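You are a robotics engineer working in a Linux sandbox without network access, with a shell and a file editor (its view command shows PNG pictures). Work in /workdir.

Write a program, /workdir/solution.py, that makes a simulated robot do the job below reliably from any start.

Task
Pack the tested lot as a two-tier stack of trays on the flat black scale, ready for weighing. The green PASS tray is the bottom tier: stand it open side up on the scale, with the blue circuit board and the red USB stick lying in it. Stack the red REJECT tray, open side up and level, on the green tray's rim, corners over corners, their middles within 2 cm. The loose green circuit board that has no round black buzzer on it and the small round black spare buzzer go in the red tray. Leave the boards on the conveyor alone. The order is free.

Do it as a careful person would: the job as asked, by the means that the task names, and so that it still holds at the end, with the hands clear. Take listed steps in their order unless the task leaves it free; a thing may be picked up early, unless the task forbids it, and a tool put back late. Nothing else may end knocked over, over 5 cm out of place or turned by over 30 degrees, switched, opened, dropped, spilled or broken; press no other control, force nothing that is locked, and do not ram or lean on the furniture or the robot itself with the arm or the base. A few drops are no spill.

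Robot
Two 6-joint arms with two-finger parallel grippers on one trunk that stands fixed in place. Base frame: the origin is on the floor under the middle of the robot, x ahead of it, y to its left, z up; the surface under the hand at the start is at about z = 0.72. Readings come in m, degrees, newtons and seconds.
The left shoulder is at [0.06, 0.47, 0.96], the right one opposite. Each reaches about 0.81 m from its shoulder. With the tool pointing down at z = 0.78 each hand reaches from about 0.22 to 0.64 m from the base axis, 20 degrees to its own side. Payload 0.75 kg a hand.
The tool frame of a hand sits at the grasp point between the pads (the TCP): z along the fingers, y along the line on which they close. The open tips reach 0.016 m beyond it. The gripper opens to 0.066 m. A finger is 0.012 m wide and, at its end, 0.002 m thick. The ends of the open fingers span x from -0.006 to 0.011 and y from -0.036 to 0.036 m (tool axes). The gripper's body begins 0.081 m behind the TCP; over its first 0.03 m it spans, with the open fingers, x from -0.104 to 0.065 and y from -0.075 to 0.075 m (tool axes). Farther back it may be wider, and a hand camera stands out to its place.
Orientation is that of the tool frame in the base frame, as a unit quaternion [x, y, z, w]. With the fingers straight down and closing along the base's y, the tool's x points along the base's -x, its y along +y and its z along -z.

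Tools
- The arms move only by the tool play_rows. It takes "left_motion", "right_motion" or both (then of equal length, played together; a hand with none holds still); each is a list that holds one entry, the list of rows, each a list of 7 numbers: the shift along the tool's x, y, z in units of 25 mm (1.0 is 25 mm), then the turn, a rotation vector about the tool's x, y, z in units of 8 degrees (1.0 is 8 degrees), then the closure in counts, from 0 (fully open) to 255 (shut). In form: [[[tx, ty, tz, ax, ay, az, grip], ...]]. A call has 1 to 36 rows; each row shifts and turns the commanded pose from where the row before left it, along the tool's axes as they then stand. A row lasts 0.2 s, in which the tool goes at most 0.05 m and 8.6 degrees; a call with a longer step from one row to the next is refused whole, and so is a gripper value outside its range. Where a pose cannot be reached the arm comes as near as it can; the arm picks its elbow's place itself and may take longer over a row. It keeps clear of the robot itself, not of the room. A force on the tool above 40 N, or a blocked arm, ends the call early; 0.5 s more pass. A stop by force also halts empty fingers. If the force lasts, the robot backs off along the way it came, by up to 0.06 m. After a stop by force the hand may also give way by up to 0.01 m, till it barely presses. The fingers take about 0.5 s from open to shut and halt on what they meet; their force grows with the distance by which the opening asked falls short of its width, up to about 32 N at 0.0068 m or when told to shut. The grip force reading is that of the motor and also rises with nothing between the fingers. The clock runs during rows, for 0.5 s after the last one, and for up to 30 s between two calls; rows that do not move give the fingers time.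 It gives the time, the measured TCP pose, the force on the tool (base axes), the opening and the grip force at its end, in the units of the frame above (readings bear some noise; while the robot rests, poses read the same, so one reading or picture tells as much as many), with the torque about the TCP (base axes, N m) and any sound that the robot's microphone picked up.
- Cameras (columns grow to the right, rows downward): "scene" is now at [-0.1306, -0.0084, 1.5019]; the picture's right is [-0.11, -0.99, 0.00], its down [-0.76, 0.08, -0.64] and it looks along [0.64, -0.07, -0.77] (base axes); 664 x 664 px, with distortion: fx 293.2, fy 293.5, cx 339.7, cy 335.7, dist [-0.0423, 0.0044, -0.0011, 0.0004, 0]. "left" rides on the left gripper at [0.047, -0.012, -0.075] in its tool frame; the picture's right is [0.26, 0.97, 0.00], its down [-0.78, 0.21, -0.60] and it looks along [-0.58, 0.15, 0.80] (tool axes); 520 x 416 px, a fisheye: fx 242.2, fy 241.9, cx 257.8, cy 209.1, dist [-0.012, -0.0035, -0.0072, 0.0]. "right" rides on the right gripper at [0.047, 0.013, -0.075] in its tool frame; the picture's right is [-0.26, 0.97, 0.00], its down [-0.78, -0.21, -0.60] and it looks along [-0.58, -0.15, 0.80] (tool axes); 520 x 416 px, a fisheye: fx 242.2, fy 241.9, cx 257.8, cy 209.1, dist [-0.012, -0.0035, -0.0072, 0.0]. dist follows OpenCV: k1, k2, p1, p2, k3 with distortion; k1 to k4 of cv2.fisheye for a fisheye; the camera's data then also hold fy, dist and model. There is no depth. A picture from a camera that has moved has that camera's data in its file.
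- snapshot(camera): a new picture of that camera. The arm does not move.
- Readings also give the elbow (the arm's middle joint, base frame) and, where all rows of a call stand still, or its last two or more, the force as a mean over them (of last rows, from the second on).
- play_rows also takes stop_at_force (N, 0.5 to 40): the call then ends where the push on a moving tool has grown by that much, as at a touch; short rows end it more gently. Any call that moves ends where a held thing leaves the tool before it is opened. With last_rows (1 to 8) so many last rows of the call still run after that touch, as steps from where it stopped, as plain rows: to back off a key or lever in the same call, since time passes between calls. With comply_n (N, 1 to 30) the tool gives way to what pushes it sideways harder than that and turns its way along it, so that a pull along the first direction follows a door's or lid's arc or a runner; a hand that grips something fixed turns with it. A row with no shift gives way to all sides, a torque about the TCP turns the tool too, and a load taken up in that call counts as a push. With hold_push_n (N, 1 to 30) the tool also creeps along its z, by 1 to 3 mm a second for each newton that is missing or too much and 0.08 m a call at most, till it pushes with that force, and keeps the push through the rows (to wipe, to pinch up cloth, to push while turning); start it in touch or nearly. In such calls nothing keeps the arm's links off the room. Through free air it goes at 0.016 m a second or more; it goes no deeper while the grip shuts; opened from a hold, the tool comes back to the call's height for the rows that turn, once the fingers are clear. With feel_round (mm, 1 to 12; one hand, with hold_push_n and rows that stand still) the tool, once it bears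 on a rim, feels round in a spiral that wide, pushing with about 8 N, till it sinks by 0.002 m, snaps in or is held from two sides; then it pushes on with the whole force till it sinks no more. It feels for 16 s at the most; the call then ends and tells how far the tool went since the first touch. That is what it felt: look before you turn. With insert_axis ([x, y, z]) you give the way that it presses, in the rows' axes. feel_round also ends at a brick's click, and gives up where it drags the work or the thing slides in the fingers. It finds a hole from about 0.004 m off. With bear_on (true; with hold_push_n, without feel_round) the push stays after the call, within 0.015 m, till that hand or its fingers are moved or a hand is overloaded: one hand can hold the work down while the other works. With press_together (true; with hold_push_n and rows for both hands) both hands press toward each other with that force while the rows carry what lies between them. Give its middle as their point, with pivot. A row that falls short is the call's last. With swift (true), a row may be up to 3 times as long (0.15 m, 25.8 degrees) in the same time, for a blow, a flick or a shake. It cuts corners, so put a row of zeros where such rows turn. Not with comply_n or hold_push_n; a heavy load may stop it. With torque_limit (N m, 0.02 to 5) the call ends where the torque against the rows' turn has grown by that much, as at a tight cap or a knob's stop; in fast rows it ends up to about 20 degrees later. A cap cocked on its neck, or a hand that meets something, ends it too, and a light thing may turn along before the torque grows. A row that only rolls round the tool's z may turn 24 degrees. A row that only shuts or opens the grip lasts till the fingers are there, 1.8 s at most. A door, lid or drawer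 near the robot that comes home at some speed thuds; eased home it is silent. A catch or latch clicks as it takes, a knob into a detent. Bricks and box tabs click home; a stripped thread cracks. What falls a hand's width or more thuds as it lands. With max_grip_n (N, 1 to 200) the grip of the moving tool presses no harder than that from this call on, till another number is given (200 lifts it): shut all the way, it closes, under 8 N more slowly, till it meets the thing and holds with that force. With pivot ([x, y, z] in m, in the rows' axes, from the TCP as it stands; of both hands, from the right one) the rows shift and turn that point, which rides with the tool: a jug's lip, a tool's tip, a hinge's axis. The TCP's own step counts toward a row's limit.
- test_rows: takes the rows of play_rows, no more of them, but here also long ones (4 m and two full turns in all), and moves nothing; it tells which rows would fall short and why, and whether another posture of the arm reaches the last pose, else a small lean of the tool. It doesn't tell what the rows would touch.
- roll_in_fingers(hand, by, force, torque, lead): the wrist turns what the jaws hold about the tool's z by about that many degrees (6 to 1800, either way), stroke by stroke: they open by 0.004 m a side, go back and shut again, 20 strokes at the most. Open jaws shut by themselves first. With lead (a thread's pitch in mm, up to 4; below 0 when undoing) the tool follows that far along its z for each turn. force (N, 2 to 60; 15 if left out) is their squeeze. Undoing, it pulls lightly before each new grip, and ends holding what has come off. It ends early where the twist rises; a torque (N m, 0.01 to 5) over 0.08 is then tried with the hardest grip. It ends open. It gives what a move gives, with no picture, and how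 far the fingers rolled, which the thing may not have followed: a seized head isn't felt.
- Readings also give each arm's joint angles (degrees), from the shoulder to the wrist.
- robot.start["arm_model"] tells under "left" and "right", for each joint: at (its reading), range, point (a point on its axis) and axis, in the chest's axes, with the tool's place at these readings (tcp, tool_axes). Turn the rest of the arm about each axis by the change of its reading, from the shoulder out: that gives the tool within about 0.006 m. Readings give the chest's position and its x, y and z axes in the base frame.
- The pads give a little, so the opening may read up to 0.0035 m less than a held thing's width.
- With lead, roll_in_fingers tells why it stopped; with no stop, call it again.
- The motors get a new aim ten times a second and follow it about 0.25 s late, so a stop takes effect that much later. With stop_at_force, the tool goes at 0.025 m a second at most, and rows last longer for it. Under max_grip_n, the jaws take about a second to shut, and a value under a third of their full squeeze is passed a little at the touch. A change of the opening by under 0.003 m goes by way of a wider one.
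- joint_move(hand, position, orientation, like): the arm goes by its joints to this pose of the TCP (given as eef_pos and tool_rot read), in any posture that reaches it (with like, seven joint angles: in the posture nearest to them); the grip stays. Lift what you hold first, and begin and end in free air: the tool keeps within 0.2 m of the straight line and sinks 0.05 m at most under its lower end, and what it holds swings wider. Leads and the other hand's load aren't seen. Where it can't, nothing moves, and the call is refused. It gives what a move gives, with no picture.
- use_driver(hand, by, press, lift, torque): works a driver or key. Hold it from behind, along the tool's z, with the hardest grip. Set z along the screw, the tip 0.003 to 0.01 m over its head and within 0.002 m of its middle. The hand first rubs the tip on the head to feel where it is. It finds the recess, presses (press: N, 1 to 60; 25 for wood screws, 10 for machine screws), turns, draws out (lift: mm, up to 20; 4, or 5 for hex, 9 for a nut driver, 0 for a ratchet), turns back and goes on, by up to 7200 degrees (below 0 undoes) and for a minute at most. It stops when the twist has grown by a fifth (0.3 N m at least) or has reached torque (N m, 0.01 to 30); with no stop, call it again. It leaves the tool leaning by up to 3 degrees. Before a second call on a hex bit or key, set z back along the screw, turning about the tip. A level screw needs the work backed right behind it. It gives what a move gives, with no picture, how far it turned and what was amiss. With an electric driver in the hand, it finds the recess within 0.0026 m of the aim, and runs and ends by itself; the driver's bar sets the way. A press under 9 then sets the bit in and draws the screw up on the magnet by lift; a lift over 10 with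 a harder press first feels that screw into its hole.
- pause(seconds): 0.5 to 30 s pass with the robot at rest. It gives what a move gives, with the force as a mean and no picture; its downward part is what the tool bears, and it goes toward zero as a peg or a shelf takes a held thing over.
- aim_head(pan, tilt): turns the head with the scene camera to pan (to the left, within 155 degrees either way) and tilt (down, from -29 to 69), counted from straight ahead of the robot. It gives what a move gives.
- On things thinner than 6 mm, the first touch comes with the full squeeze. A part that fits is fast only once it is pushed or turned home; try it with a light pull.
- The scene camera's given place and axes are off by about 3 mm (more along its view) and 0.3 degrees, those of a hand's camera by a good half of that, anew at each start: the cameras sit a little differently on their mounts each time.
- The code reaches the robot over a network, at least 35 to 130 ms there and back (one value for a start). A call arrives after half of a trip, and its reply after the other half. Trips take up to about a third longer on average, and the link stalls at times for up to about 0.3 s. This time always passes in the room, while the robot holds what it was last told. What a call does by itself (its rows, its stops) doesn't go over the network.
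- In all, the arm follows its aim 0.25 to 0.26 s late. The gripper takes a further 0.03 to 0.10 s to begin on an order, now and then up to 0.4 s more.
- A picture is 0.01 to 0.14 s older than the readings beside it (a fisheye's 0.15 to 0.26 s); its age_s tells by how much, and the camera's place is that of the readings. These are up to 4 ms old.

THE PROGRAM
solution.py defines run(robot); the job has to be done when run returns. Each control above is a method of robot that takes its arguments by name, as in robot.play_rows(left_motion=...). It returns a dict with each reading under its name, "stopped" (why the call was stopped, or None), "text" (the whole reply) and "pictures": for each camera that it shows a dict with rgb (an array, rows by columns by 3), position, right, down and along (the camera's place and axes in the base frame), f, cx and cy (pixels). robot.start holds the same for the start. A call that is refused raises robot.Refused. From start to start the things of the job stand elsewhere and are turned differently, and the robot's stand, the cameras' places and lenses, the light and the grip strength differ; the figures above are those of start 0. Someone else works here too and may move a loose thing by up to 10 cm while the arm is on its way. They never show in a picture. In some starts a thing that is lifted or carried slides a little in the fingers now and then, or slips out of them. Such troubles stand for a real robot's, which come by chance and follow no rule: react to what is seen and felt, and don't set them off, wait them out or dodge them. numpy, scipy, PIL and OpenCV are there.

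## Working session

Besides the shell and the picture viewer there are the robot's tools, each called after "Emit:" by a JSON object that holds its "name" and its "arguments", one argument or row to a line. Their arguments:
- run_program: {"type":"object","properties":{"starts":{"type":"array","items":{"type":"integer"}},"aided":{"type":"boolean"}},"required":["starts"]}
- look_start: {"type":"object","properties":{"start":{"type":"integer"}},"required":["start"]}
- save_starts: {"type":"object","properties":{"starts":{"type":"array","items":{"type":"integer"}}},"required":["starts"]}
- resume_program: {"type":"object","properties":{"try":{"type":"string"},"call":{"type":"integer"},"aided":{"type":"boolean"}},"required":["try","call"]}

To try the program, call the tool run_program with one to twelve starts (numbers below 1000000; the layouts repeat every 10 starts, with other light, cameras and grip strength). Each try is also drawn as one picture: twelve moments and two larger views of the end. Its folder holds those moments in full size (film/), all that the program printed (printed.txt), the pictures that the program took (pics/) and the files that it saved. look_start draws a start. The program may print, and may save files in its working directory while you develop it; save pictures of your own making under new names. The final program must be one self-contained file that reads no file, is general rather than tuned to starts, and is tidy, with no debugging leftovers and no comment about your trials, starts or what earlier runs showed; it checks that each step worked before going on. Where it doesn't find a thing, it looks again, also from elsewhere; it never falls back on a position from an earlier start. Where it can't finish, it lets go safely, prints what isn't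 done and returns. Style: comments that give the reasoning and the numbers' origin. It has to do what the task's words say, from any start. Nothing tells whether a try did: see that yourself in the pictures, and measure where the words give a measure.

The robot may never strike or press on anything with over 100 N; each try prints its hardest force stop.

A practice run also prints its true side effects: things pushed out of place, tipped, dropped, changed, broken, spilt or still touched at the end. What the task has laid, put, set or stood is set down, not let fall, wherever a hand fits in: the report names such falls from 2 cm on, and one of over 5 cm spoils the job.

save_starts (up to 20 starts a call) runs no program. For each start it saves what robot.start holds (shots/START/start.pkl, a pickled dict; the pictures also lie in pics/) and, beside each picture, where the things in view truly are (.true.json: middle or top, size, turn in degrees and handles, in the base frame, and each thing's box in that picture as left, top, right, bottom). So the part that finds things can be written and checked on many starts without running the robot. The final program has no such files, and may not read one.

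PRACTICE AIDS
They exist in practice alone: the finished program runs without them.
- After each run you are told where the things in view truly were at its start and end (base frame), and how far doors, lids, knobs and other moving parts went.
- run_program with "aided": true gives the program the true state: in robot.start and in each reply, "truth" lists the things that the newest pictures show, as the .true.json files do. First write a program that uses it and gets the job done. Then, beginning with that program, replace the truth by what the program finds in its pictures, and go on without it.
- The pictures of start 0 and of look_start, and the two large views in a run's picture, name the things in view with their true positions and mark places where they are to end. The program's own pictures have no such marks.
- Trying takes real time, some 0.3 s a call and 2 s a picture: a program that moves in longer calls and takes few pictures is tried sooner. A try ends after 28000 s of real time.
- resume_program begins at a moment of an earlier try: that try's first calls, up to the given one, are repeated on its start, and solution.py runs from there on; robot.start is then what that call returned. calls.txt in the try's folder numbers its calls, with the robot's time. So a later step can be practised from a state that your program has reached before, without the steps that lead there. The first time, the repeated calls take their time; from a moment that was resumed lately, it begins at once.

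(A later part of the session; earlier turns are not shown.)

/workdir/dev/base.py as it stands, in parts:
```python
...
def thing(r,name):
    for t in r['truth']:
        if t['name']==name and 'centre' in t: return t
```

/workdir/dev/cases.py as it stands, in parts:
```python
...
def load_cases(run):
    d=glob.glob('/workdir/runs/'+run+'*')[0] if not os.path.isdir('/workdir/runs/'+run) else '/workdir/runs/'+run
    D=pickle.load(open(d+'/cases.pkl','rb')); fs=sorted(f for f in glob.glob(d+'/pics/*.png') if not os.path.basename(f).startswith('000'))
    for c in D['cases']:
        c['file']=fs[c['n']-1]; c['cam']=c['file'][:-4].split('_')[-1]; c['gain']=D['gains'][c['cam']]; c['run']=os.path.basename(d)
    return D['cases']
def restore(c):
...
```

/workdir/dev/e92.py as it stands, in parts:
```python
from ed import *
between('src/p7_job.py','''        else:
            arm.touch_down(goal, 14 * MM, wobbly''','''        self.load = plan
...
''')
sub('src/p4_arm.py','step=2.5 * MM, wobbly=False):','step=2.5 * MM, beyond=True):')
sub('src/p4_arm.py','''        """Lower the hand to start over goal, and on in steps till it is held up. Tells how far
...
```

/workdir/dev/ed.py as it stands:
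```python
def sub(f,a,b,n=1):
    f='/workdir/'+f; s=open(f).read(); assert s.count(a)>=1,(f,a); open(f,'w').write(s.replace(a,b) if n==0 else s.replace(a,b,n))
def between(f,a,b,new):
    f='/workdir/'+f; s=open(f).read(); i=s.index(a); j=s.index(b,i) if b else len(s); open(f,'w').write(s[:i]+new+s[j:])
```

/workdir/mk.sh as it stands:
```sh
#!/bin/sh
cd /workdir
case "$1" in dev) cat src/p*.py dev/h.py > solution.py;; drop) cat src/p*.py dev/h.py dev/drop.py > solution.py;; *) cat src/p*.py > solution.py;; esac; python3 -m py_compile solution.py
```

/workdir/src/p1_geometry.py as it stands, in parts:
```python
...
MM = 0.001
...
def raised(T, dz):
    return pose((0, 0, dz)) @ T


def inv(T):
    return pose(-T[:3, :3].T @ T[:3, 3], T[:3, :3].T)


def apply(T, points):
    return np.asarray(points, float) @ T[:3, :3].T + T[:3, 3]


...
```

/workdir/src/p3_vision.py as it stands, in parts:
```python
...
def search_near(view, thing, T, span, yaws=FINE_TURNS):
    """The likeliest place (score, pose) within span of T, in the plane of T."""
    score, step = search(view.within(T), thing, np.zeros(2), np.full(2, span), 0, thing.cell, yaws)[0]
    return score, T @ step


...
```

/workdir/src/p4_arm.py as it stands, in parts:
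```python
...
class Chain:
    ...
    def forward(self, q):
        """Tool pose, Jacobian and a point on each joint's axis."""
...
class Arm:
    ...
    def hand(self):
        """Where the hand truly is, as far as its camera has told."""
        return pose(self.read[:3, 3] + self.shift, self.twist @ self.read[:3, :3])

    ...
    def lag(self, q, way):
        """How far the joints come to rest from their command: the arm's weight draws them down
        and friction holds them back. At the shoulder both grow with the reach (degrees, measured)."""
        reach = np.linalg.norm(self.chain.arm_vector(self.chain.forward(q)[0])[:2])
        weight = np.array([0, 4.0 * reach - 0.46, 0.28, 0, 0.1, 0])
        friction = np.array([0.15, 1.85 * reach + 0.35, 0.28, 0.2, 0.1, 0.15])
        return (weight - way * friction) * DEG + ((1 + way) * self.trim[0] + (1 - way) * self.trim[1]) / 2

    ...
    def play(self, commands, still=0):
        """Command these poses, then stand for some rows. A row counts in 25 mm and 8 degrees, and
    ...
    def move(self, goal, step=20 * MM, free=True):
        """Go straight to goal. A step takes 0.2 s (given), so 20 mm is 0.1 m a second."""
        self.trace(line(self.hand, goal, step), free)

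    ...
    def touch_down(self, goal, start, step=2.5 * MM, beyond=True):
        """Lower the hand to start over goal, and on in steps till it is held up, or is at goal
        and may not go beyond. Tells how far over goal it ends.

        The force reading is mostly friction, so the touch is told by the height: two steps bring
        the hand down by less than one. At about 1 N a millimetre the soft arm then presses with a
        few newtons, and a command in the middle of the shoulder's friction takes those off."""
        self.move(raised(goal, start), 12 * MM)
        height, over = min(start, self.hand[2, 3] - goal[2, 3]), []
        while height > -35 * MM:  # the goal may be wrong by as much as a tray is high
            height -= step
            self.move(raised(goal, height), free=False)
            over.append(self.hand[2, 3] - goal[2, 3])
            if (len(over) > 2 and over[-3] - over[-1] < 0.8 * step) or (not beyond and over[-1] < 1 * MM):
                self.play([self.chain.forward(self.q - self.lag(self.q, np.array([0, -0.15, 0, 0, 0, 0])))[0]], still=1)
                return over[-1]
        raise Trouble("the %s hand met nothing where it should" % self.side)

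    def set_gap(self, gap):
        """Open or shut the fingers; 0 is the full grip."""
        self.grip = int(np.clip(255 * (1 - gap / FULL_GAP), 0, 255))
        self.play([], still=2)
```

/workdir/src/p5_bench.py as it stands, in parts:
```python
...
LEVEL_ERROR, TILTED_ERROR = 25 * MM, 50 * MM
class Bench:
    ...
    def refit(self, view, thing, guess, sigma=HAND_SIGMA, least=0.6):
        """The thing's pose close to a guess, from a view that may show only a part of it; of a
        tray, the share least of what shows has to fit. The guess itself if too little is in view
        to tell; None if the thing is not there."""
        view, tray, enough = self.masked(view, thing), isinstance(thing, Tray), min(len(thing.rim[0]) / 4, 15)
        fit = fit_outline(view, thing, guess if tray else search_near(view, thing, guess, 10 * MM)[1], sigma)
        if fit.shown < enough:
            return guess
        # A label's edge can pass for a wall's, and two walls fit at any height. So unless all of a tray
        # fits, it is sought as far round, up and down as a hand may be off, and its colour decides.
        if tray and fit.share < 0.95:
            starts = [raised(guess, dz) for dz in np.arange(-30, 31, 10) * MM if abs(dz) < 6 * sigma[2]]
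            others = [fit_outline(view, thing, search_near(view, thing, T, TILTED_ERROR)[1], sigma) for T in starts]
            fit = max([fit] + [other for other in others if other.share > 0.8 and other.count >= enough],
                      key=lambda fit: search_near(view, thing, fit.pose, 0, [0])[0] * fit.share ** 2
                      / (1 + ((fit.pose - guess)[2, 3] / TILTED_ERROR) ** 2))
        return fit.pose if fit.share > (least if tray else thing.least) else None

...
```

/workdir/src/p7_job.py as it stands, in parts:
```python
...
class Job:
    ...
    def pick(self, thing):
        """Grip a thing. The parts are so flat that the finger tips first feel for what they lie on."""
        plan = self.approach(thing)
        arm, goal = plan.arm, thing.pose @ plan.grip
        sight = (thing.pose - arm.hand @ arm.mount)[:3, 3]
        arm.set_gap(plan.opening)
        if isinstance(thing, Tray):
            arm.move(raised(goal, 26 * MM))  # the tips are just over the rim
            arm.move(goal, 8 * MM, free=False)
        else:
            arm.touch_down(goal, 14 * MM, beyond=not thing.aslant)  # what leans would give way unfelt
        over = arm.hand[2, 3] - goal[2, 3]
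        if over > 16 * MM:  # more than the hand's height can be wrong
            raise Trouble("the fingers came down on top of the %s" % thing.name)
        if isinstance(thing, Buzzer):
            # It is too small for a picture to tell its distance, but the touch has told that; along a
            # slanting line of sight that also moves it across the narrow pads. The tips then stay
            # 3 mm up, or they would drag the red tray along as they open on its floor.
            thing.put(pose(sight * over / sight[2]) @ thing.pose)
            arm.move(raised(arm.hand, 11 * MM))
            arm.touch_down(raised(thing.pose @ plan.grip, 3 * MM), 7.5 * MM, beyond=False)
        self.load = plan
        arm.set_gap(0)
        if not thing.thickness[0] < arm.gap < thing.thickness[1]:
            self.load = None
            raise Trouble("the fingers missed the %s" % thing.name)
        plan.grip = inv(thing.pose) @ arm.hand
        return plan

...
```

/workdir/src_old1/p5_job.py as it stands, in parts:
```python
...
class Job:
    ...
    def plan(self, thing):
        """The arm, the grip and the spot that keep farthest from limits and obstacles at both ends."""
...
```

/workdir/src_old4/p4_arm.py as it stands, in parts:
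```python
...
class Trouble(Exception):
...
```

```bash
cd /workdir && cat dev/h.py dev/cases.py dev/reg5.py dev/v5.py dev/ed.py; ls runs | tail -20
```

```text
# ======== dev harness ========
import pickle, traceback, time
np.set_printoptions(precision=1, suppress=True, linewidth=200)
_N={'scale':'kitchen scale','green tray':'pass tray','red tray':'reject tray','blue board':'circuit board','green board':'circuit board without a buzzer','USB stick':'usb stick','buzzer':'spare buzzer'}
_TR={}; _F=[None,None,None]; _CALL=[0]; _SNAP=[0]; _CASES=[]; _LAST=[None]; _J=[]; _LOADED=set()
def _w(*a):
    print('[%d]'%_CALL[0],*a,file=_F[0]); _F[0].flush()
def _tp(n):
    t=_TR.get(_N[n])
    if t is None: return None
    return flat(t['centre'][0],t['centre'][1],t['foot_top_z'][0],(t['yaw']+(90 if t['size'][1]>t['size'][0] else 0))*DEG)
def _e(T,T0):
    if T is None or T0 is None: return None
    return np.r_[(T[:3,3]-T0[:3,3])*1000,wrap(yaw_of(T)-yaw_of(T0),np.pi)/DEG,tilt_of(T)/DEG]
def _md(d): return np.r_[d[:3]*1000,d[3:]/DEG]
class _Rob:
    def __init__(s,r): s.r=r; s.start=r.start; s.Refused=r.Refused; s.upd(r.start)
    def upd(s,r):
        for t in r.get('truth',[]) or []:
            if 'size' in t and 'centre' in t and t['name'] in _N.values() and t['centre'][0]<0.72:
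                o=_TR.get(t['name']); _TR[t['name']]=t
                if o is not None and _F[0] is not None and np.linalg.norm(np.subtract(o['centre'],t['centre']))>0.0025 and t['name'] not in _LOADED:
                    _w('TRUE MOVE',t['name'],np.subtract(t['centre'],o['centre'])*1000,'tilt',t.get('tilt'))
    def __getattr__(s,k):
        f=getattr(s.r,k)
        def g(**a):
            try: r=f(**a)
            except s.Refused as e: _w('REFUSED',k,e); raise
            _CALL[0]+=1
            if _J and _J[0].load: _LOADED.update(_N[x.name] for x in _J[0].bench.things if _J[0].load.thing in (x,x.holder))
            if k=='snapshot':
                s.upd(r)
                if not _J[0].load and a['camera']=='scene': _LOADED.clear()
                _SNAP[0]+=1; r['pictures'][a['camera']]['n']=_SNAP[0]
            else: _LAST[0]=r
            if r.get('stopped'): _w('STOPPED',r['stopped'])
            if 'heard' in r.get('text','') or 'sound' in r.get('text',''): _w('SOUND',[l for l in r['text'].split('\n') if 'heard' in l or 'sound' in l])
            return r
        return g
def _wrap(cls,name,after,before=None):
    f=getattr(cls,name)
    def g(self,*a,**k):
        if before: before(self,name,*a)
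        r=f(self,*a,**k); after(self,r,*a); return r
    setattr(cls,name,g)
def _case(b,kind,v,t,*a):
    _CASES.append(dict(kind=kind,call=_CALL[0],n=v.lens.get('n'),lens={k:x for k,x in v.lens.items() if k!='rgb'},place=v.place.copy(),
      blockers=[(T,s.corners,s.normals,s.offsets) for T,s in v.blockers],thing=t.name,args=a,
      state=[(x.holder and x.holder.name,x.seat) for x in b.things],astray=[x.astray for x in b.things],truth={x.name:_tp(x.name) for x in b.things},tilt={x.name:_TR.get(_N[x.name],{}).get('tilt') for x in b.things}))
def _rel(a,b):
    A,B=_tp(a),_tp(b)
    if A is None or B is None: return None
    return '%s tilt %s'%(_e(inv(B)@A,np.eye(4))[:4],_TR[_N[a]].get('tilt'))
def _se(t):
    if t.pose is None: return ' None'
    return (_e(t.pose,_tp(t.name))[:4] if _tp(t.name) is not None else t.pose[:3,3]*1000).round().astype(int)
_wrap(Bench,'survey',lambda j,r,v:_w('survey',*['%s%s%s'%(t.name,'*' if t.holder else '',_se(t)) for t in j.things if t.holder is None or isinstance(t,Tray)]))
_wrap(Bench,'see',lambda j,r,arm,t,*a:_w('see',arm.side,t.name,r,'ASTRAY'*t.astray+'OVER'*int(getattr(t,'overturned',0)),'%.2f %.2f'%(_F[2].score,_F[2].share) if _F[2] else None,_F[2] and _F[2].spread[3:5]/DEG,'err',_e(t.pose,_tp(t.name)),*(['shift',arm.shift*1000,Rotation.from_matrix(arm.twist).as_rotvec()/DEG] if isinstance(t,Tray) else [])))
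_mp=make_plan
def make_plan(b,arms,t,*a):
    p=_mp(b,arms,t,*a)
    if p is None: return p
    _w('PLAN',t.name,p.arm.side,'lean %.0f'%(np.arcsin(-p.grip[2,0])/DEG),p.grip[:3,3]*1000,'spot',p.spot[:2,3]*1000); return p
_wrap(Job,'pick',lambda j,p,t:_w('picked',t.name,'gap %.1f'%(p.arm.gap*1000)))
_wrap(Job,'lay',lambda j,p,t:_w('LAID',t.name,t.holder and t.holder.name,'seat',_e(t.seat,np.eye(4)) if t.holder else '','true',_rel(t.name,j.bench.homes[t].name)))
_wrap(Job,'stack',lambda j,p:_w('STACKED',_e(j.bench.red.seat,np.eye(4)),'true',_rel('red tray','green tray')))
_wrap(Bench,'stands',lambda b,r,v:_w('stands',r,np.array(getattr(b,'dbg',[0]))*1000),lambda b,k,v:_case(b,k,v,b.red))
_wrap(Job,'seek',lambda j,p,t:_w('SOUGHT',t.name,t.holder and t.holder.name,_e(t.pose,_tp(t.name)),'true tilt',_TR.get(_N[t.name],{}).get('tilt'),'z',_TR.get(_N[t.name],{}).get('foot_top_z')))
_MV=[]
_wrap(Arm,'move',lambda a,r,g,*x:_MV.append((a.hand[2,3]-g[2,3])*1000))
_wrap(Arm,'touch_down',lambda a,h,g,*r:_w('touch',a.side,'over %.1f'%(h*1000),'hand-goal',_md(minus(a.hand,g)),'deficits',np.array(_MV)),lambda *a:_MV.clear())
_wrap(Bench,'spot',lambda j,f,*a:0,_case)
_wrap(Bench,'sight',lambda j,f,*a:_F.__setitem__(2,f))
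_fo=fit_outline
def fit_outline(view,thing,guess,sigma):
    f=_fo(view,thing,guess,sigma); _F[1]=f; return f
_wrap(Bench,'refit',lambda j,T,v,t,g,*a:_w('  refit',t.name,'%.2f'%_F[1].share,_F[1].count,None if _F[1].pose is None else _md(minus(_F[1].pose,g)),'err',_e(T,_tp(t.name))),_case)
_wrap(Job,'offset',lambda j,off,*a:_w('   stack off',_md(off),'true',_e(_tp('red tray'),None if _tp('green tray') is None else raised(_tp('green tray'),.035)),_TR.get('reject tray',{}).get('tilt')))
_wrap(Job,'__init__',lambda j,r,*a:_J.__setitem__(slice(None),[j]))
_ti=Trouble.__init__
def _tinit(s,*a): _ti(s,*a); _w('TROUBLE',*a)
Trouble.__init__=_tinit
_run=run
def run(robot):
    _F[:]=[open('log.txt','w'),None,None]; _TR.clear(); _CALL[0]=_SNAP[0]=0; _CASES.clear(); t0=time.process_time()
    try: _run(_Rob(robot))
    except Exception:
        _w(traceback.format_exc()); print('CRASH',traceback.format_exc()[-300:])
    _w('END cpu %.0f'%(time.process_time()-t0),'t',_LAST[0]['t'],*['| %s %s'%(t.name,_rel(t.name,h.name)) for t,h in _J[0].bench.homes.items()])
    pickle.dump(dict(cases=_CASES,gains=dict(scene=_J[0].gain,**{a.side:a.gain for a in _J[0].arms})),open('cases.pkl','wb'))
from lib import *
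import copy
def load_cases(run):
    d=glob.glob('/workdir/runs/'+run+'*')[0] if not os.path.isdir('/workdir/runs/'+run) else '/workdir/runs/'+run
    D=pickle.load(open(d+'/cases.pkl','rb')); fs=sorted(f for f in glob.glob(d+'/pics/*.png') if not os.path.basename(f).startswith('000'))
    for c in D['cases']:
        c['file']=fs[c['n']-1]; c['cam']=c['file'][:-4].split('_')[-1]; c['gain']=D['gains'][c['cam']]; c['run']=os.path.basename(d)
    return D['cases']
def restore(c):
    lens=dict(c['lens']); lens['rgb']=cv2.imread(c['file'])[...,::-1].copy()
    v=View(lens,c['gain'],c['place'].copy())
    for T,corners,n,o in c['blockers']:
        s=Solid.__new__(Solid); s.corners,s.normals,s.offsets=corners,n,o; v.blockers.append((T,s))
    b=Bench(); N={t.name:t for t in b.things}
    for t,(h,seat) in zip(b.things,c['state']): t.holder,t.seat=N.get(h),seat
    for t,a in zip(b.things,c.get('astray',[])): t.astray=a
    return b,v,N[c['thing']]
def err(T,T0):
    if T is None or T0 is None: return None
    return np.r_[(T[:3,3]-T0[:3,3])*1000,wrap(yaw_of(T)-yaw_of(T0),np.pi)/DEG,tilt_of(T)/DEG]
from cases import *
from multiprocessing import Pool
_fo=fit_outline; LOG=[]
def fit_outline(*a):
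    f=_fo(*a); LOG.append(f); return f
import lib; lib.fit_outline=fit_outline
def one(c):
    b,v,t=restore(c); g=c['args'][0]; scene=c['cam']=='scene'
    held=c['ctx'] in ('offset','held')
    LOG.clear(); T=b.refit(v,t,g,SCENE_SIGMA if scene else HAND_SIGMA,least=.85 if c["ctx"]=="offset" else .6)
    f=next((f for f in LOG if f.pose is T),None) if T is not None else max(LOG,key=lambda f:f.count*f.share**2)
    return dict(run=c['run'],call=c['call'],ctx=c['ctx'],name=t.name,n=len(LOG),first=LOG[0].share,share=f.share if f else -1,count=f.count if f else 0,ok=T is not None,d=None if f is None or f.pose is None else mmdeg(minus(f.pose,g)),e=err(T,c['truth'][t.name]))
if __name__=='__main__':
    C=[]
    for g in sys.argv[1:]:
      for d in sorted(glob.glob('/workdir/runs/'+g+'*')):
        if not os.path.exists(d+'/cases.pkl'): continue
        for c in load_cases(os.path.basename(d)):
            if c['kind']=='refit' and 'tray' in c['thing']:
                g0=c['args'][0]; b,v,t=None,None,None
                i=['scale','green tray','red tray'].index(c['thing'])
                nb=len(c['blockers'])
                if c['cam']=='scene': c['ctx']='scene'
                elif nb>=9: c['ctx']='offset'
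                elif nb==5: c['ctx']='home'
                else:
                    h,seat=c['state'][i]
                    c['ctx']='held' if h is None and apart(seat,g0)>1e-6 or abs(seat[2,3]-g0[2,3])>1e-6 and h is None else 'last'
                C.append(c)
    with Pool(2) as p: R=p.map(one,C,4)
    for ctx in ('scene','offset','home','held','last'):
        S=[r for r in R if r['ctx']==ctx]
        print(ctx,len(S),'share pct',(np.percentile([r['share'] for r in S if r['share']>=0],[0,2,10,50])*100).round(),'too little',sum(r['share']<0 for r in S))
        for r in S:
            if r['n']>1 or not r['ok']: print('   ',r['run'],r['call'],r['name'],'first %.2f -> %.2f'%(r['first'],r['share']),r['count'],r['ok'],r['d'],r['e'])
from cases import *
ims=[]
for run,call in (('031_start123',207),('027_start94',186),('027_start104',239),('027_start114',189)):
    c=[c for c in load_cases(run) if c['kind']=='refit' and c['call']==call and 'tray' in c['thing']][0]
    b,v,t=restore(c); guess=c['args'][0]
    T=b.refit(v,t,*c['args']); m=b.masked(v,t)
    f0=fit_outline(m,t,guess,HAND_SIGMA)
    print(run,'first',f0.shown,f0.count,mmdeg(minus(f0.pose,guess)),'col',search_near(m,t,f0.pose,0,[0])[0])
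    if T is not None:
        f1=fit_outline(m,t,T,HAND_SIGMA); print('   won',f1.shown,f1.count,mmdeg(minus(T,guess)),'col',search_near(m,t,T,0,[0])[0])
    im=v.lens['rgb'][...,::-1].copy()
    for U,col in ((guess,(0,255,0)),(f0.pose,(0,255,255)),(T,(255,0,255))):
        if U is None: continue
        p=apply(U,t.outline(apply(inv(U),v.place[:3,3]))[0]); ok=m.shows(p)
        for a in v.project(p[ok]): cv2.circle(im,tuple(np.round(a).astype(int)),1,col,-1)
    ims.append(im)
cv2.imwrite('../v/a.png',cv2.resize(np.vstack([np.hstack(ims[:2]),np.hstack(ims[2:])]),None,fx=1.3,fy=1.3))
def sub(f,a,b,n=1):
    f='/workdir/'+f; s=open(f).read(); assert s.count(a)>=1,(f,a); open(f,'w').write(s.replace(a,b) if n==0 else s.replace(a,b,n))
def between(f,a,b,new):
    f='/workdir/'+f; s=open(f).read(); i=s.index(a); j=s.index(b,i) if b else len(s); open(f,'w').write(s[:i]+new+s[j:])
027_start114
027_start94
028_start104
029_start104
029_start110
029_start113
029_start114
029_start115
029_start118
029_start119
029_start124
030_start86
031_start111
031_start114
031_start115
031_start120
031_start122
031_start123
031_start126
031_start127
```

View /workdir/v/a.png

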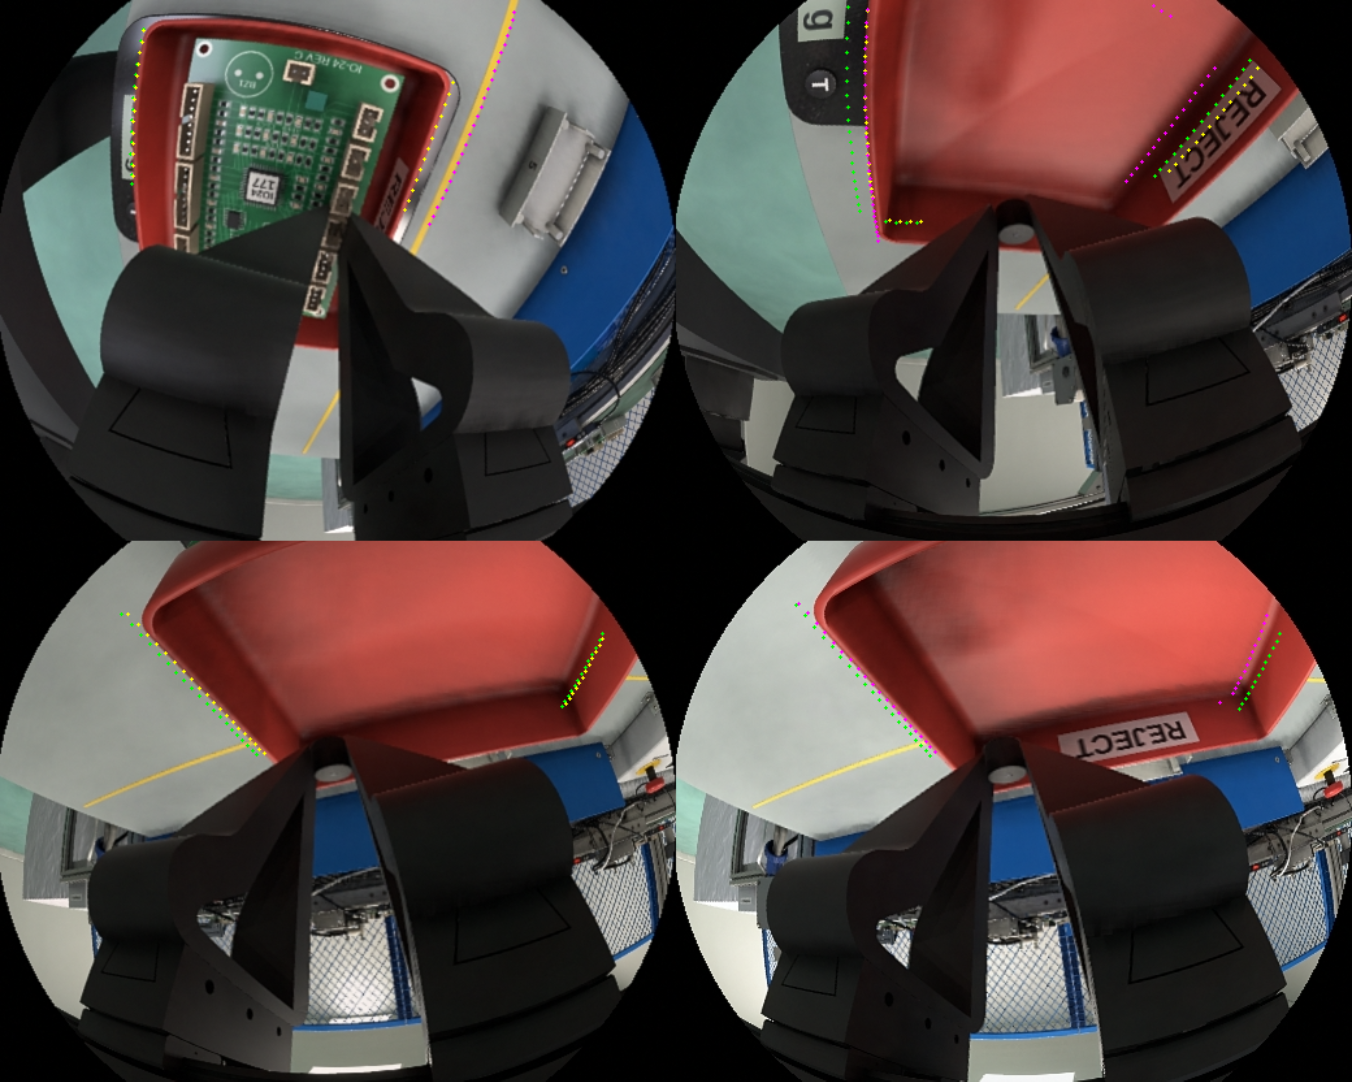

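```bash
cd /workdir/dev && time python3 reg5.py 02 03 2>&1 | cut -c1-200 | head -120
```

```text
scene 171 share pct [ 88.  89.  98. 100.] too little 0
    020_start1236 199 red tray first 0.52 -> 1.00 108 True [ 21.8 -10.6   0.    0.    0.    1.8] [ 7.2  6.2 -0.  -0.1  0. ]
    021_start88 179 red tray first 0.93 -> 0.93 100 True [-1.9 -3.4 -0.  -0.   0.  -0.1] [ 4.6 -0.1  0.  -0.3  0. ]
    021_start88 216 red tray first 0.92 -> 0.92 99 True [ 8.5  3.5  0.  -0.   0.   1.5] [ 4.6 -0.4  0.  -0.3  0. ]
    022_start93 167 red tray first 0.87 -> 0.88 95 True [-0.5  0.4  0.   0.   0.  -0.3] [ 5.5  1.4 -0.  -0.4  0. ]
    022_start93 202 red tray first 0.92 -> 0.92 99 True [-3.6  0.4 -0.  -0.   0.   0.6] [ 5.5  1.7 -0.  -0.2  0. ]
    022_start93 239 red tray first 0.94 -> 0.94 101 True [ 5.  -1.3  0.  -0.   0.   0.1] [ 5.4  1.4 -0.  -0.3  0. ]
    027_start104 256 red tray first 0.68 -> 1.00 108 True [-17.5  -4.3   0.   -0.    0.    0.2] [ 0.9  0.  -0.  -0.3  0. ]
    027_start109 188 red tray first 0.94 -> 1.00 108 True [-6.7  6.   0.  -0.  -0.   1.4] [13.  -3.5  0.   0.   0. ]
    027_start109 224 red tray first 0.88 -> 0.88 95 True [ 0.1  1.3  0.   0.  -0.   0. ] [13.1 -2.2  0.   0.   0. ]
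    027_start111 239 red tray first 0.94 -> 0.94 102 True [-1.6  0.   0.   0.   0.  -0.7] [-0.9 -1.2 -0.   1.2  0. ]
    027_start94 205 red tray first 0.57 -> 0.97 105 True [ 1.4 25.9  0.   0.   0.   3. ] [9.  3.9 0.  0.6 0. ]
    029_start115 227 red tray first 0.94 -> 0.94 102 True [-4.6 -0.7  0.  -0.  -0.  -1. ] [ 7.3 -2.9  0.  -0.4  0. ]
    031_start111 177 red tray first 0.89 -> 0.89 96 True [-2.9 -0.2 -0.  -0.   0.  -0.1] [-1.3 -1.7 -0.   0.4  0. ]
    031_start111 214 red tray first 0.89 -> 0.89 96 True [-4.1  1.  -0.  -0.   0.   0.1] [-1.3 -1.7 -0.   0.4  0. ]
    031_start111 256 red tray first 0.88 -> 0.88 95 True [ 0.2 -0.1 -0.  -0.   0.  -0.3] [-1.1 -1.8 -0.   0.1  0. ]
    031_start123 230 red tray first 0.28 -> 1.00 108 True [-18.3 -53.4   0.    0.   -0.    1. ] [ 5.5 -0.4 -0.   0.2  0. ]
offset 334 share pct [100. 100. 100. 100.] too little 0
    020_start1236 173 red tray first 0.25 -> 1.00 63 True [-23.3  12.5  -2.4  -0.1   0.9   0.9] [-14.5  17.3   0.1  -1.7   1.4]
    021_start82 161 red tray first 0.63 -> 1.00 67 True [  9.1  -1.3 -12.3  -1.    0.4  -0.1] [ 1.8 -1.   1.4 -0.6  1.2]
home 233 share pct [ 55.  85.  97. 100.] too little 8
    020_start1238 135 green tray first 0.77 -> 1.00 35 True [-10.   -2.1   0.8  -0.5   0.1  -1.3] [-1.6  0.8  0.8 -1.7  0.5]
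    021_start1236 137 green tray first 0.83 -> 0.97 38 True [-8.5  3.1  2.8 -0.4  0.6 -1.1] [ 0.7 10.5  2.8 -0.7  0.7]
    021_start80 95 green tray first 0.73 -> 1.00 27 True [-28.9   4.2  -2.5  -0.1   0.1  -1.3] [ 8.9  1.6 -2.5 -1.8  0.2]
    021_start86 143 green tray first 0.76 -> 1.00 38 True [-9.9 -1.1 -0.8 -1.1  0.7 -1.1] [-3.3 -0.5 -0.8 -1.2  1.2]
    021_start87 134 green tray first 0.83 -> 1.00 41 True [-7.7  1.6 -3.3 -0.9  0.4 -0.2] [-2.7 -3.1 -3.3 -0.3  1. ]
    021_start88 125 green tray first 0.78 -> 1.00 36 True [-7.7 -4.9  0.4 -0.6  0.3 -1.2] [-1.9 -2.8  0.4 -1.6  0.6]
    022_start93 79 green tray first 0.63 -> 0.86 44 True [ 0.5  7.8 -0.7 -0.5  0.3 -0.4] [ 6.8  8.7 -0.7 -0.2  0.6]
    022_start96 91 green tray first 0.77 -> 1.00 39 True [-11.6  -5.8  -0.2  -1.3   1.2  -1.2] [-5.3  1.4 -0.2 -1.9  1.7]
    022_start98 98 green tray first 0.83 -> 0.83 30 True [-5.9 -4.7  0.8 -0.2 -0.1 -1.5] [ 1.3 -5.4  0.8 -1.5  0.2]
    025_start104 281 red tray first 0.88 -> 0.97 37 True [-3.3  8.6 11.1  0.1  0.5  0.3] [-3.6 10.7 11.1  0.6  0.5]
    025_start93 222 red tray first 0.35 -> 1.00 24 True [ 0.7 -4.   0.  -0.4  0.1  0.5] [ 3.4 -2.9  0.   0.5  0.4]
    025_start94 51 green tray first 0.47 -> 1.00 28 True [-4.9 11.1 -6.6  0.6 -2.   3.2] [  1.5  -3.8 -14.2   5.    2. ]
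    025_start94 186 red tray first 0.82 -> 1.00 37 True [ 6.4  3.9 12.8  0.7 -1.   0.7] [14.4  8.8 12.8  0.6  1.2]
    027_start102 87 green tray first 0.78 -> 0.81 30 True [ 3.  -0.3 10.4  1.4 -0.8  0. ] [11.1  0.6 10.4 -0.   1.6]
    027_start104 239 red tray first 0.56 -> 0.55 36 False [ 19.2 -18.3 -31.5  -0.4   1.5   0.1] None
    027_start106 51 green tray first 0.83 -> 0.87 41 True [-3.4 -1.1 -4.1 -0.7  1.2  0.9] [-4.9 -1.  -4.1  0.5  1.4]
    027_start114 85 green tray first 0.85 -> 0.88 30 True [ 1.7 -5.1  0.6  0.2  0.1  0.2] [ 6.9 -1.8  0.6  1.   0.2]
    027_start114 189 red tray first 0.89 -> 0.89 31 True [ 0.1 -2.2 -7.5 -1.  -0.2  1.4] [ 4.7  0.9 -7.5  1.8  1. ]
    027_start94 186 red tray first 0.70 -> 0.83 39 True [  3.5 -48.1 -14.7   0.5  -0.8   0.7] [ 11.6 -45.  -14.7   0.6   1. ]
    029_start114 127 green tray first 0.76 -> 0.76 26 True [ 2.3 -5.1  0.8  0.2  0.  -0.3] [ 8.4 -1.9  0.8 -0.6  0.2]
    029_start115 105 green tray first 0.87 -> 0.95 37 True [ 5.5  0.8  3.1  1.1 -0.5  1.1] [15.  -1.6  3.1  0.7  1.2]
    029_start124 128 green tray first 0.94 -> 0.97 34 True [ 1.7 -2.6  0.6 -0.   0.1  0.3] [5.7 0.2 0.6 0.5 0.1]
    031_start115 87 green tray first 0.54 -> 0.95 35 True [ 4.9  0.7  2.3  1.  -0.5  0.9] [15.  -2.1  2.3  0.3  1.1]
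    031_start123 207 red tray first 0.93 -> 1.00 25 True [ 21.3  51.6 -12.1  -0.8  -0.   -1.1] [ 26.8  51.  -12.1  -0.9   0.8]
held 71 share pct [ 79.  80. 100. 100.] too little 24
    021_start80 123 green tray first 0.79 -> 0.79 19 True [-1.8  0.   0.8  0.2 -0.2 -0.2] [10.4  1.2 -1.  -1.2  0. ]
    021_start88 59 green tray first 0.80 -> 0.80 12 True [ 0.4 -2.5 -0.2  0.1  0.  -0.2] [8.4 2.1 6.7 0.1 0.1]
    022_start94 216 green tray first 0.86 -> 1.00 26 True [-0.5 -1.5 -7.9 -0.1 -0.2 -0.9] [ 22.8  -2.4 -14.1   0.8   0.3]
    025_start102 41 green tray first 0.57 -> 1.00 44 True [  2.8   2.9 -21.2   0.4   0.3  -0.2] [ 3.8  3.1 -1.4 -1.5  0.7]
    027_start111 41 green tray first 0.80 -> 0.80 28 True [ 1.2 -0.8 -1.4 -0.1  0.1  0.1] [-5.  -0.2  0.5  1.8  0.5]
last 146 share pct [ 33.  69.  95. 100.] too little 0
    020_start1236 53 green tray first 0.30 -> 0.99 71 True [35.5  2.4  0.6 -0.8  0.6 -0.5] [16.7  7.7  0.6 -1.4  1. ]
    021_start80 117 green tray first 0.80 -> 0.80 65 True [ 6.6 -3.3 -3.1  1.2  0.5 -1.2] [13.7  0.3 -3.1 -1.4  1.3]
    021_start85 56 green tray first 0.94 -> 0.94 73 True [ 4.8  1.8 -0.4 -0.3  0.4 -0.3] [ 4.2  2.6 -0.4  0.   0.6]
    022_start90 14 green tray first 0.89 -> 0.91 69 True [ 0.4  3.9  0.5  0.2 -0.1 -0.6] [ 2.2 -2.5  0.5 -0.9  0.2]
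    022_start90 115 red tray first 0.01 -> 0.91 59 True [70.8 29.5  2.1 -0.4  0.5 -0.5] [  4.5 -12.7   2.1  -0.6   0.6]
    022_start93 40 green tray first 0.94 -> 0.95 80 True [ 2.1 -2.3 -0.  -0.1 -0.3  0.8] [ 7.  -1.3 -0.   1.5  0.3]
    022_start96 13 green tray first 0.94 -> 0.96 80 True [ 3.   0.8 -1.  -2.3 -0.2 -0.8] [ 9.4  8.7 -1.  -1.   2.3]
    022_start98 13 green tray first 0.00 -> 0.96 66 True [13.6 70.1 -0.3  0.2  0.5  0.1] [ 7.8 -0.2 -0.3 -0.   0.6]
    022_start98 124 red tray first 0.95 -> 0.95 72 True [-0.8 -6.2  2.3 -1.3  0.  -0.7] [ 5.5 -8.9  2.3 -1.3  1.3]
    025_start103 117 red tray first 0.35 -> 0.53 36 False [ 57.1 -51.9   1.3  -1.    3.1  -0.8] None
    025_start105 136 red tray first 0.33 -> 0.33 19 False [ -4.9  -0.1 -11.4  -0.6  -0.1  -0.7] None
    027_start102 109 red tray first 0.93 -> 0.93 71 True [ 1.8 -4.2  0.3  0.6 -0.2 -0.2] [ 4.6 -3.7  0.3 -0.2  0.6]
    027_start104 35 green tray first 0.94 -> 0.95 74 True [ 2.3  0.6  0.6 -0.3 -0.1  0.3] [ 3.8 -2.9  0.   0.6  0.3]
    027_start104 134 red tray first 0.29 -> 1.00 71 True [ 10.4 -63.4   1.4   0.9   1.3   1.2] [-3.9  1.   1.4  0.5  1.6]
    027_start109 13 green tray first 0.32 -> 0.80 51 False [ 52.8 -28.3  -6.   -0.5  -0.2  -0.3] None
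    029_start110 116 red tray first 0.00 -> 0.56 41 False [57.7 24.1 24.1 -0.5 -0.3 -0.7] None
    029_start114 152 red tray first 0.87 -> 0.88 68 True [ 1.4  0.7 -1.5  0.8 -0.9  0.8] [ 6.1  4.1 -1.5  0.6  1.2]
    029_start115 14 green tray first 0.52 -> 0.70 47 False [50.4  4.8  2.3 -0.6 -1.   3.2] None
    029_start118 13 green tray first 0.12 -> 1.00 69 True [34.  53.6 -0.4 -0.   0.6  1.2] [ 9.7  2.9 -0.4  0.4  0.6]
    031_start122 112 red tray first 0.95 -> 0.95 74 True [ 0.   0.8  0.1  0.   0.  -0.2] [ 3.2  7.6  0.1 -0.8  0. ]
    031_start126 14 green tray first 0.93 -> 0.93 78 True [ 4.2 -2.5  0.3 -2.8 -1.  -0.9] [ 8.5 -2.3  0.3 -1.1  2.9]
real	1m5.178s
user	1m58.044s
sys	0m4.478s
```

```bash
cd /workdir/dev && cat > v6.py <<'E'
from cases import *
for run,call in (('031_start123',207),('027_start94',186),('027_start104',239),('027_start114',189)):
    c=[c for c in load_cases(run) if c['kind']=='refit' and c['call']==call and 'tray' in c['thing']][0]
    b,v,t=restore(c); guess=c['args'][0]
    print(run,'eye in tray',apply(inv(guess),v.place[:3,3])*1000,'along',(inv(guess)@v.place)[:3,2].round(2),'guess z',guess[2,3],'true',c['truth'][t.name][:3,3])
E
python3 v6.py; sed -n 240,258p ../src/p5_bench.py; grep -n "touch\|PLAN buzzer\|TROUBLE" ../runs/027_start114/log.txt | cut -c1-220 | tail -12
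```

```text
031_start123 eye in tray [ 64.1  -9.4 153.2] along [-0.6 -0.2 -0.8] guess z 0.7729954559932818 true [0.4 0.  0.8]
027_start94 eye in tray [ 37.3  33.7 118.7] along [-0.8 -0.3 -0.4] guess z 0.7729988680822801 true [ 0.4 -0.1  0.8]
027_start104 eye in tray [ 27.8 -77.9 110.3] along [ 0.2  0.9 -0.3] guess z 0.772998760178856 true [ 0.4 -0.   0.8]
027_start114 eye in tray [-29.1  74.3 111.4] along [-0.1 -0.9 -0.3] guess z 0.7729971522039069 true [ 0.4 -0.   0.8]
        level = tilt_of(T) < (4 if thing.aslant else 9) * DEG
        sure = fit.share > 0.85 and fit.spread[3:5].max() < 2 * DEG
        if isinstance(thing, Tray) and level and sure and not thing.astray:
            # The tray is level, so the tilt that shows is the camera's and is taken out about the camera.
            eye = view.place[:3, 3]
            known = pose(eye, levelled(T)[:3, :3] @ T[:3, :3].T) @ pose(-eye) @ T
            known = levelled(known, self.floor(thing, eye, apply(known, (0, 0, thing.outline_z.mean()))))
            # As far as the hand's own error can explain the rest, the tray is where the scene
            # camera saw it. Beyond that it has been moved, and only its height and level are known.
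            if apart(known, before) < LEVEL_ERROR and abs(minus(known, before)[5]) < 9 * DEG:
                known = levelled(before, known[2, 3])
            arm.correct(T, known)
            view.place, T = arm.hand @ arm.mount, known
        elif level:
            T = levelled(T)
        thing.put(T, thing.holder)
        if thing.astray and isinstance(thing, Board):
            thing.note_side(view)
        return True
14:[48] touch right over 3.5 hand-goal [ 2.   0.9  3.4  0.1 -0.3  0.4] deficits [-1.1  2.   0.7  1.1  1.   3.5  5.6]
18:[58] touch right over 8.1 hand-goal [ 2.1  3.3  8.   0.7 -0.7  0.3] deficits [-2.1  1.3  3.3  5.7]
28:[81] touch left over 4.0 hand-goal [ 3.3 -2.2  5.8 -0.6 -0.7 -0.1] deficits [-3.   0.8  0.   1.3  3.   5.5]
32:[94] touch left over 2.2 hand-goal [ 0.2 -1.1  1.8 -0.4  0.  -0.4] deficits [ 3.4  0.3 -1.4 -1.2  0.6  2.7]
51:[130] touch right over -0.5 hand-goal [ 1.6  2.6 -0.7  0.5 -0.8 -0.1] deficits [-0.7  1.3  0.8  1.2  3.   2.4  4.4  6.2]
59:[144] touch right over 3.8 hand-goal [-0.7  1.   3.5  0.3 -0.   0.1] deficits [ 0.6 -0.7  0.1  1.8]
67:[159] touch right over 1.0 hand-goal [-0.5 -0.   1.5 -0.1  0.1 -0.1] deficits [ 1.2 -2.8 -1.7 -0.8  1. ]
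77:[170] PLAN buzzer right lean 35 [-0.  -8.4 17.7] spot [-41. -12.]
81:[186] touch right over 2.0 hand-goal [ 1.6  1.   1.9  0.1 -0.4  0. ] deficits [-3.4  0.1 -0.6 -0.5  1.7  3.9]
85:[196] touch right over 15.0 hand-goal [ 2.6  3.8 14.8  0.8 -1.3  0.4] deficits [ 3.4  5.5  8.1 10.5]
98:[218] touch left over 6.4 hand-goal [ 3.2 -0.6  6.6 -0.4 -0.7  0.3] deficits [ 0.5  1.2 -0.1  0.2  2.4  4.9]
102:[229] touch left over 3.2 hand-goal [ 0.3  0.2  2.3  0.  -0.1  0.3] deficits [ 0.2 -0.3 -2.1 -0.3  1.2]
```

```bash
cd /workdir && cp -r src src_old7 && cd dev && cat lib.py | head -30 && python3 - <<'E'
from ed import *
sub('src/p5_bench.py','''        # A label's edge can pass for a wall's, and two walls fit at any height. So unless all of a tray
        # fits, it is sought as far round, up and down as a hand may be off, and its colour decides.
''','''        # A label's edge can pass for a wall's, and two walls fit at any height. So unless all of a tray
        # fits, it is sought as far round, up and down as a hand may be off. Its colour decides, or,
        # where too little of that is in view to count, the nearness to the guess.
''')
sub('src/p5_bench.py','''                      key=lambda fit: search_near(view, thing, fit.pose, 0, [0])[0] * fit.share ** 2
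                      / (1 + ((fit.pose - guess)[2, 3] / TILTED_ERROR) ** 2))
''','''                      key=lambda fit: max(search_near(view, thing, fit.pose, 0, [0])[0], thing.faint) * fit.share ** 2
                      / (1 + np.sum(((fit.pose - guess)[:3, 3] / TILTED_ERROR) ** 2 * (0.3, 0.3, 1))))
''')
E
cd .. && ./mk.sh dev && cd dev && python3 reg5.py 01 02 03 > /tmp/new.txt 2>&1; cp ../src/p5_bench.py /tmp/p5_new.py; cp ../src_old7/p5_bench.py ../src/p5_bench.py; cd .. && ./mk.sh dev && cd dev && python3 reg5.py 01 02 03 > /tmp/old.txt 2>&1; cp /tmp/p5_new.py ../src/p5_bench.py; cd .. && ./mk.sh dev; diff /tmp/old.txt /tmp/new.txt | cut -c1-200
```

```text
import glob,pickle,json,os,sys
for f in sorted(glob.glob('/workdir/src/p*.py')): exec(compile(open(f).read(),f,'exec'))
np.set_printoptions(precision=1,suppress=True,linewidth=190)
def readT(r,side): return pose(r[side+'_eef_pos'],Rotation.from_quat(r[side+'_tool_rot']).as_matrix())
def true_pose(t):
    yaw=t['yaw']+(90 if t['size'][1]>t['size'][0] else 0)
    return flat(t['centre'][0],t['centre'][1],t['foot_top_z'][0],yaw*DEG)
def truths(i):
    d={}
    for c in ['scene','left','right']:
        for t in json.load(open(f'/workdir/shots/{i}/pics/000_{c}.true.json'))['things']:
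            if 'size' in t and 'centre' in t: d[t['name']]=t
    return d
def mmdeg(d): return np.r_[d[:3]*1000,d[3:]/DEG]
def draw(view,fits,fx=2):
    im=cv2.resize(view.lens['rgb'][...,::-1].copy(),None,fx=fx,fy=fx,interpolation=cv2.INTER_CUBIC)
    for f in fits:
        if f.pose is None: continue
        p,found,good,r=getattr(f,'debug',([],[],[],0))
        for a,b,g in zip(view.project(apply(f.pose,p)),found,good):
            cv2.circle(im,tuple(np.round((a+.5)*fx-.5).astype(int)),1,(0,255,255) if g else (255,0,255),-1)
    return im
def ray(view,uv):
    from scipy.optimize import least_squares
    f=lambda a: view.project(apply(view.place,[[a[0],a[1],1.0]]))[0]-uv
    a=least_squares(f,[0,0.]).x; d=view.place[:3,:3]@np.r_[a,1]; return view.place[:3,3],d/np.linalg.norm(d)
def hit(view,uv,axis,val):
    o,d=ray(view,np.array(uv,float)); return o+d*(val-o[axis])/d[axis]
def load(s,run='005'): return pickle.load(open(f'/workdir/runs/{run}_start{s}/log.pkl','rb'))
67c67
<     027_start114 189 red tray first 0.89 -> 0.89 31 True [ 0.1 -2.2 -7.5 -1.  -0.2  1.4] [ 4.7  0.9 -7.5  1.8  1. ]
---
>     027_start114 189 red tray first 0.89 -> 1.00 26 True [10.7 13.7 16.6 -0.5 -0.6  1.6] [15.4 16.9 16.6  2.   0.8]
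73c73
<     031_start123 207 red tray first 0.93 -> 1.00 25 True [ 21.3  51.6 -12.1  -0.8  -0.   -1.1] [ 26.8  51.  -12.1  -0.9   0.8]
---
>     031_start123 207 red tray first 0.93 -> 0.93 25 True [ 1.   0.   0.  -0.1  0.   0.5] [ 6.5 -0.5 -0.   0.7  0.1]
```

```bash
cd /workdir/dev && python3 - <<'E'
from ed import *
sub('src/p5_bench.py','''                      / (1 + np.sum(((fit.pose - guess)[:3, 3] / TILTED_ERROR) ** 2 * (0.3, 0.3, 1))))
''','''                      / (1 + np.sum(((fit.pose - guess)[:3, 3] / TILTED_ERROR) ** 2)))
''')
between('src/p7_job.py','''        sight = (thing.pose''','''        self.load = plan
        arm.set_gap(0)''','''        arm.set_gap(plan.opening)
        if isinstance(thing, Tray):
            arm.move(raised(goal, 26 * MM))  # the tips are just over the rim
            arm.move(goal, 8 * MM, free=False)
        else:
            arm.touch_down(goal, 14 * MM, beyond=not thing.aslant)  # what leans would give way unfelt
        if arm.hand[2, 3] - goal[2, 3] > 16 * MM:  # more than the hand's height can be wrong
            raise Trouble("the fingers came down on top of the %s" % thing.name)
''')
sub('src/p4_arm.py','''                self.play([self.chain.forward(self.q - self.lag(self.q, np.array([0, -0.15, 0, 0, 0, 0])))[0]], still=1)
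                return over[-1]
''','''                pressing = self.command
                self.play([self.chain.forward(self.q - self.lag(self.q, np.array([0, -0.15, 0, 0, 0, 0])))[0]], still=1)
                if self.grip < 255 and self.hand[2, 3] - goal[2, 3] > over[-1] + 1.5 * MM:
                    self.play([pressing], still=2)  # that has lifted the open fingers off what they are to grip
                return over[-1]
''')
E
python3 reg5.py 01 02 03 > /tmp/new2.txt 2>&1; diff /tmp/old.txt /tmp/new2.txt | cut -c1-200; cd .. && ./mk.sh dev; sed -n '/def pick/,/def carry/p' src/p7_job.py
```

```text
37c37
<     020_start1236 173 red tray first 0.25 -> 1.00 63 True [-23.3  12.5  -2.4  -0.1   0.9   0.9] [-14.5  17.3   0.1  -1.7   1.4]
---
>     020_start1236 173 red tray first 0.25 -> 1.00 63 True [-22.9  12.2  -1.4  -0.5  -0.1   0.8] [-14.2  17.    1.1  -1.7   1.1]
62c62
<     025_start94 186 red tray first 0.82 -> 1.00 37 True [ 6.4  3.9 12.8  0.7 -1.   0.7] [14.4  8.8 12.8  0.6  1.2]
---
>     025_start94 186 red tray first 0.82 -> 1.00 38 True [ 6.3  4.  13.   0.8 -0.9  0.8] [14.3  9.  13.   0.7  1.2]
67,68c67,68
<     027_start114 189 red tray first 0.89 -> 0.89 31 True [ 0.1 -2.2 -7.5 -1.  -0.2  1.4] [ 4.7  0.9 -7.5  1.8  1. ]
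<     027_start94 186 red tray first 0.70 -> 0.83 39 True [  3.5 -48.1 -14.7   0.5  -0.8   0.7] [ 11.6 -45.  -14.7   0.6   1. ]
---
>     027_start114 189 red tray first 0.89 -> 1.00 26 True [10.7 13.7 16.6 -0.5 -0.6  1.6] [15.4 16.9 16.6  2.   0.8]
>     027_start94 186 red tray first 0.70 -> 0.70 26 True [ 5.5  0.2 -0.   1.1  0.1  0.6] [13.6  3.3 -0.   0.4  1.1]
73c73
<     031_start123 207 red tray first 0.93 -> 1.00 25 True [ 21.3  51.6 -12.1  -0.8  -0.   -1.1] [ 26.8  51.  -12.1  -0.9   0.8]
---
>     031_start123 207 red tray first 0.93 -> 0.93 25 True [ 1.   0.   0.  -0.1  0.   0.5] [ 6.5 -0.5 -0.   0.7  0.1]
131c131
<     015_start69 172 green tray first 0.91 -> 0.91 75 True [ 4.1  1.7 -0.5 -0.7  0.3  0.3] [12.4  2.1 -2.   0.8  0.8]
---
>     015_start69 172 green tray first 0.91 -> 0.91 75 True [ 4.1  1.7 -0.5 -0.7  0.4  0.3] [12.4  2.1 -2.   0.8  0.8]
    def pick(self, thing):
        """Grip a thing. The parts are so flat that the finger tips first feel for what they lie on."""
        plan = self.approach(thing)
        arm, goal = plan.arm, thing.pose @ plan.grip
        arm.set_gap(plan.opening)
        if isinstance(thing, Tray):
            arm.move(raised(goal, 26 * MM))  # the tips are just over the rim
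            arm.move(goal, 8 * MM, free=False)
        else:
            arm.touch_down(goal, 14 * MM, beyond=not thing.aslant)  # what leans would give way unfelt
        if arm.hand[2, 3] - goal[2, 3] > 16 * MM:  # more than the hand's height can be wrong
            raise Trouble("the fingers came down on top of the %s" % thing.name)
        self.load = plan
        arm.set_gap(0)
        if not thing.thickness[0] < arm.gap < thing.thickness[1]:
            self.load = None
            raise Trouble("the fingers missed the %s" % thing.name)
        plan.grip = inv(thing.pose) @ arm.hand
        return plan

    def carry(self, plan, end):
```

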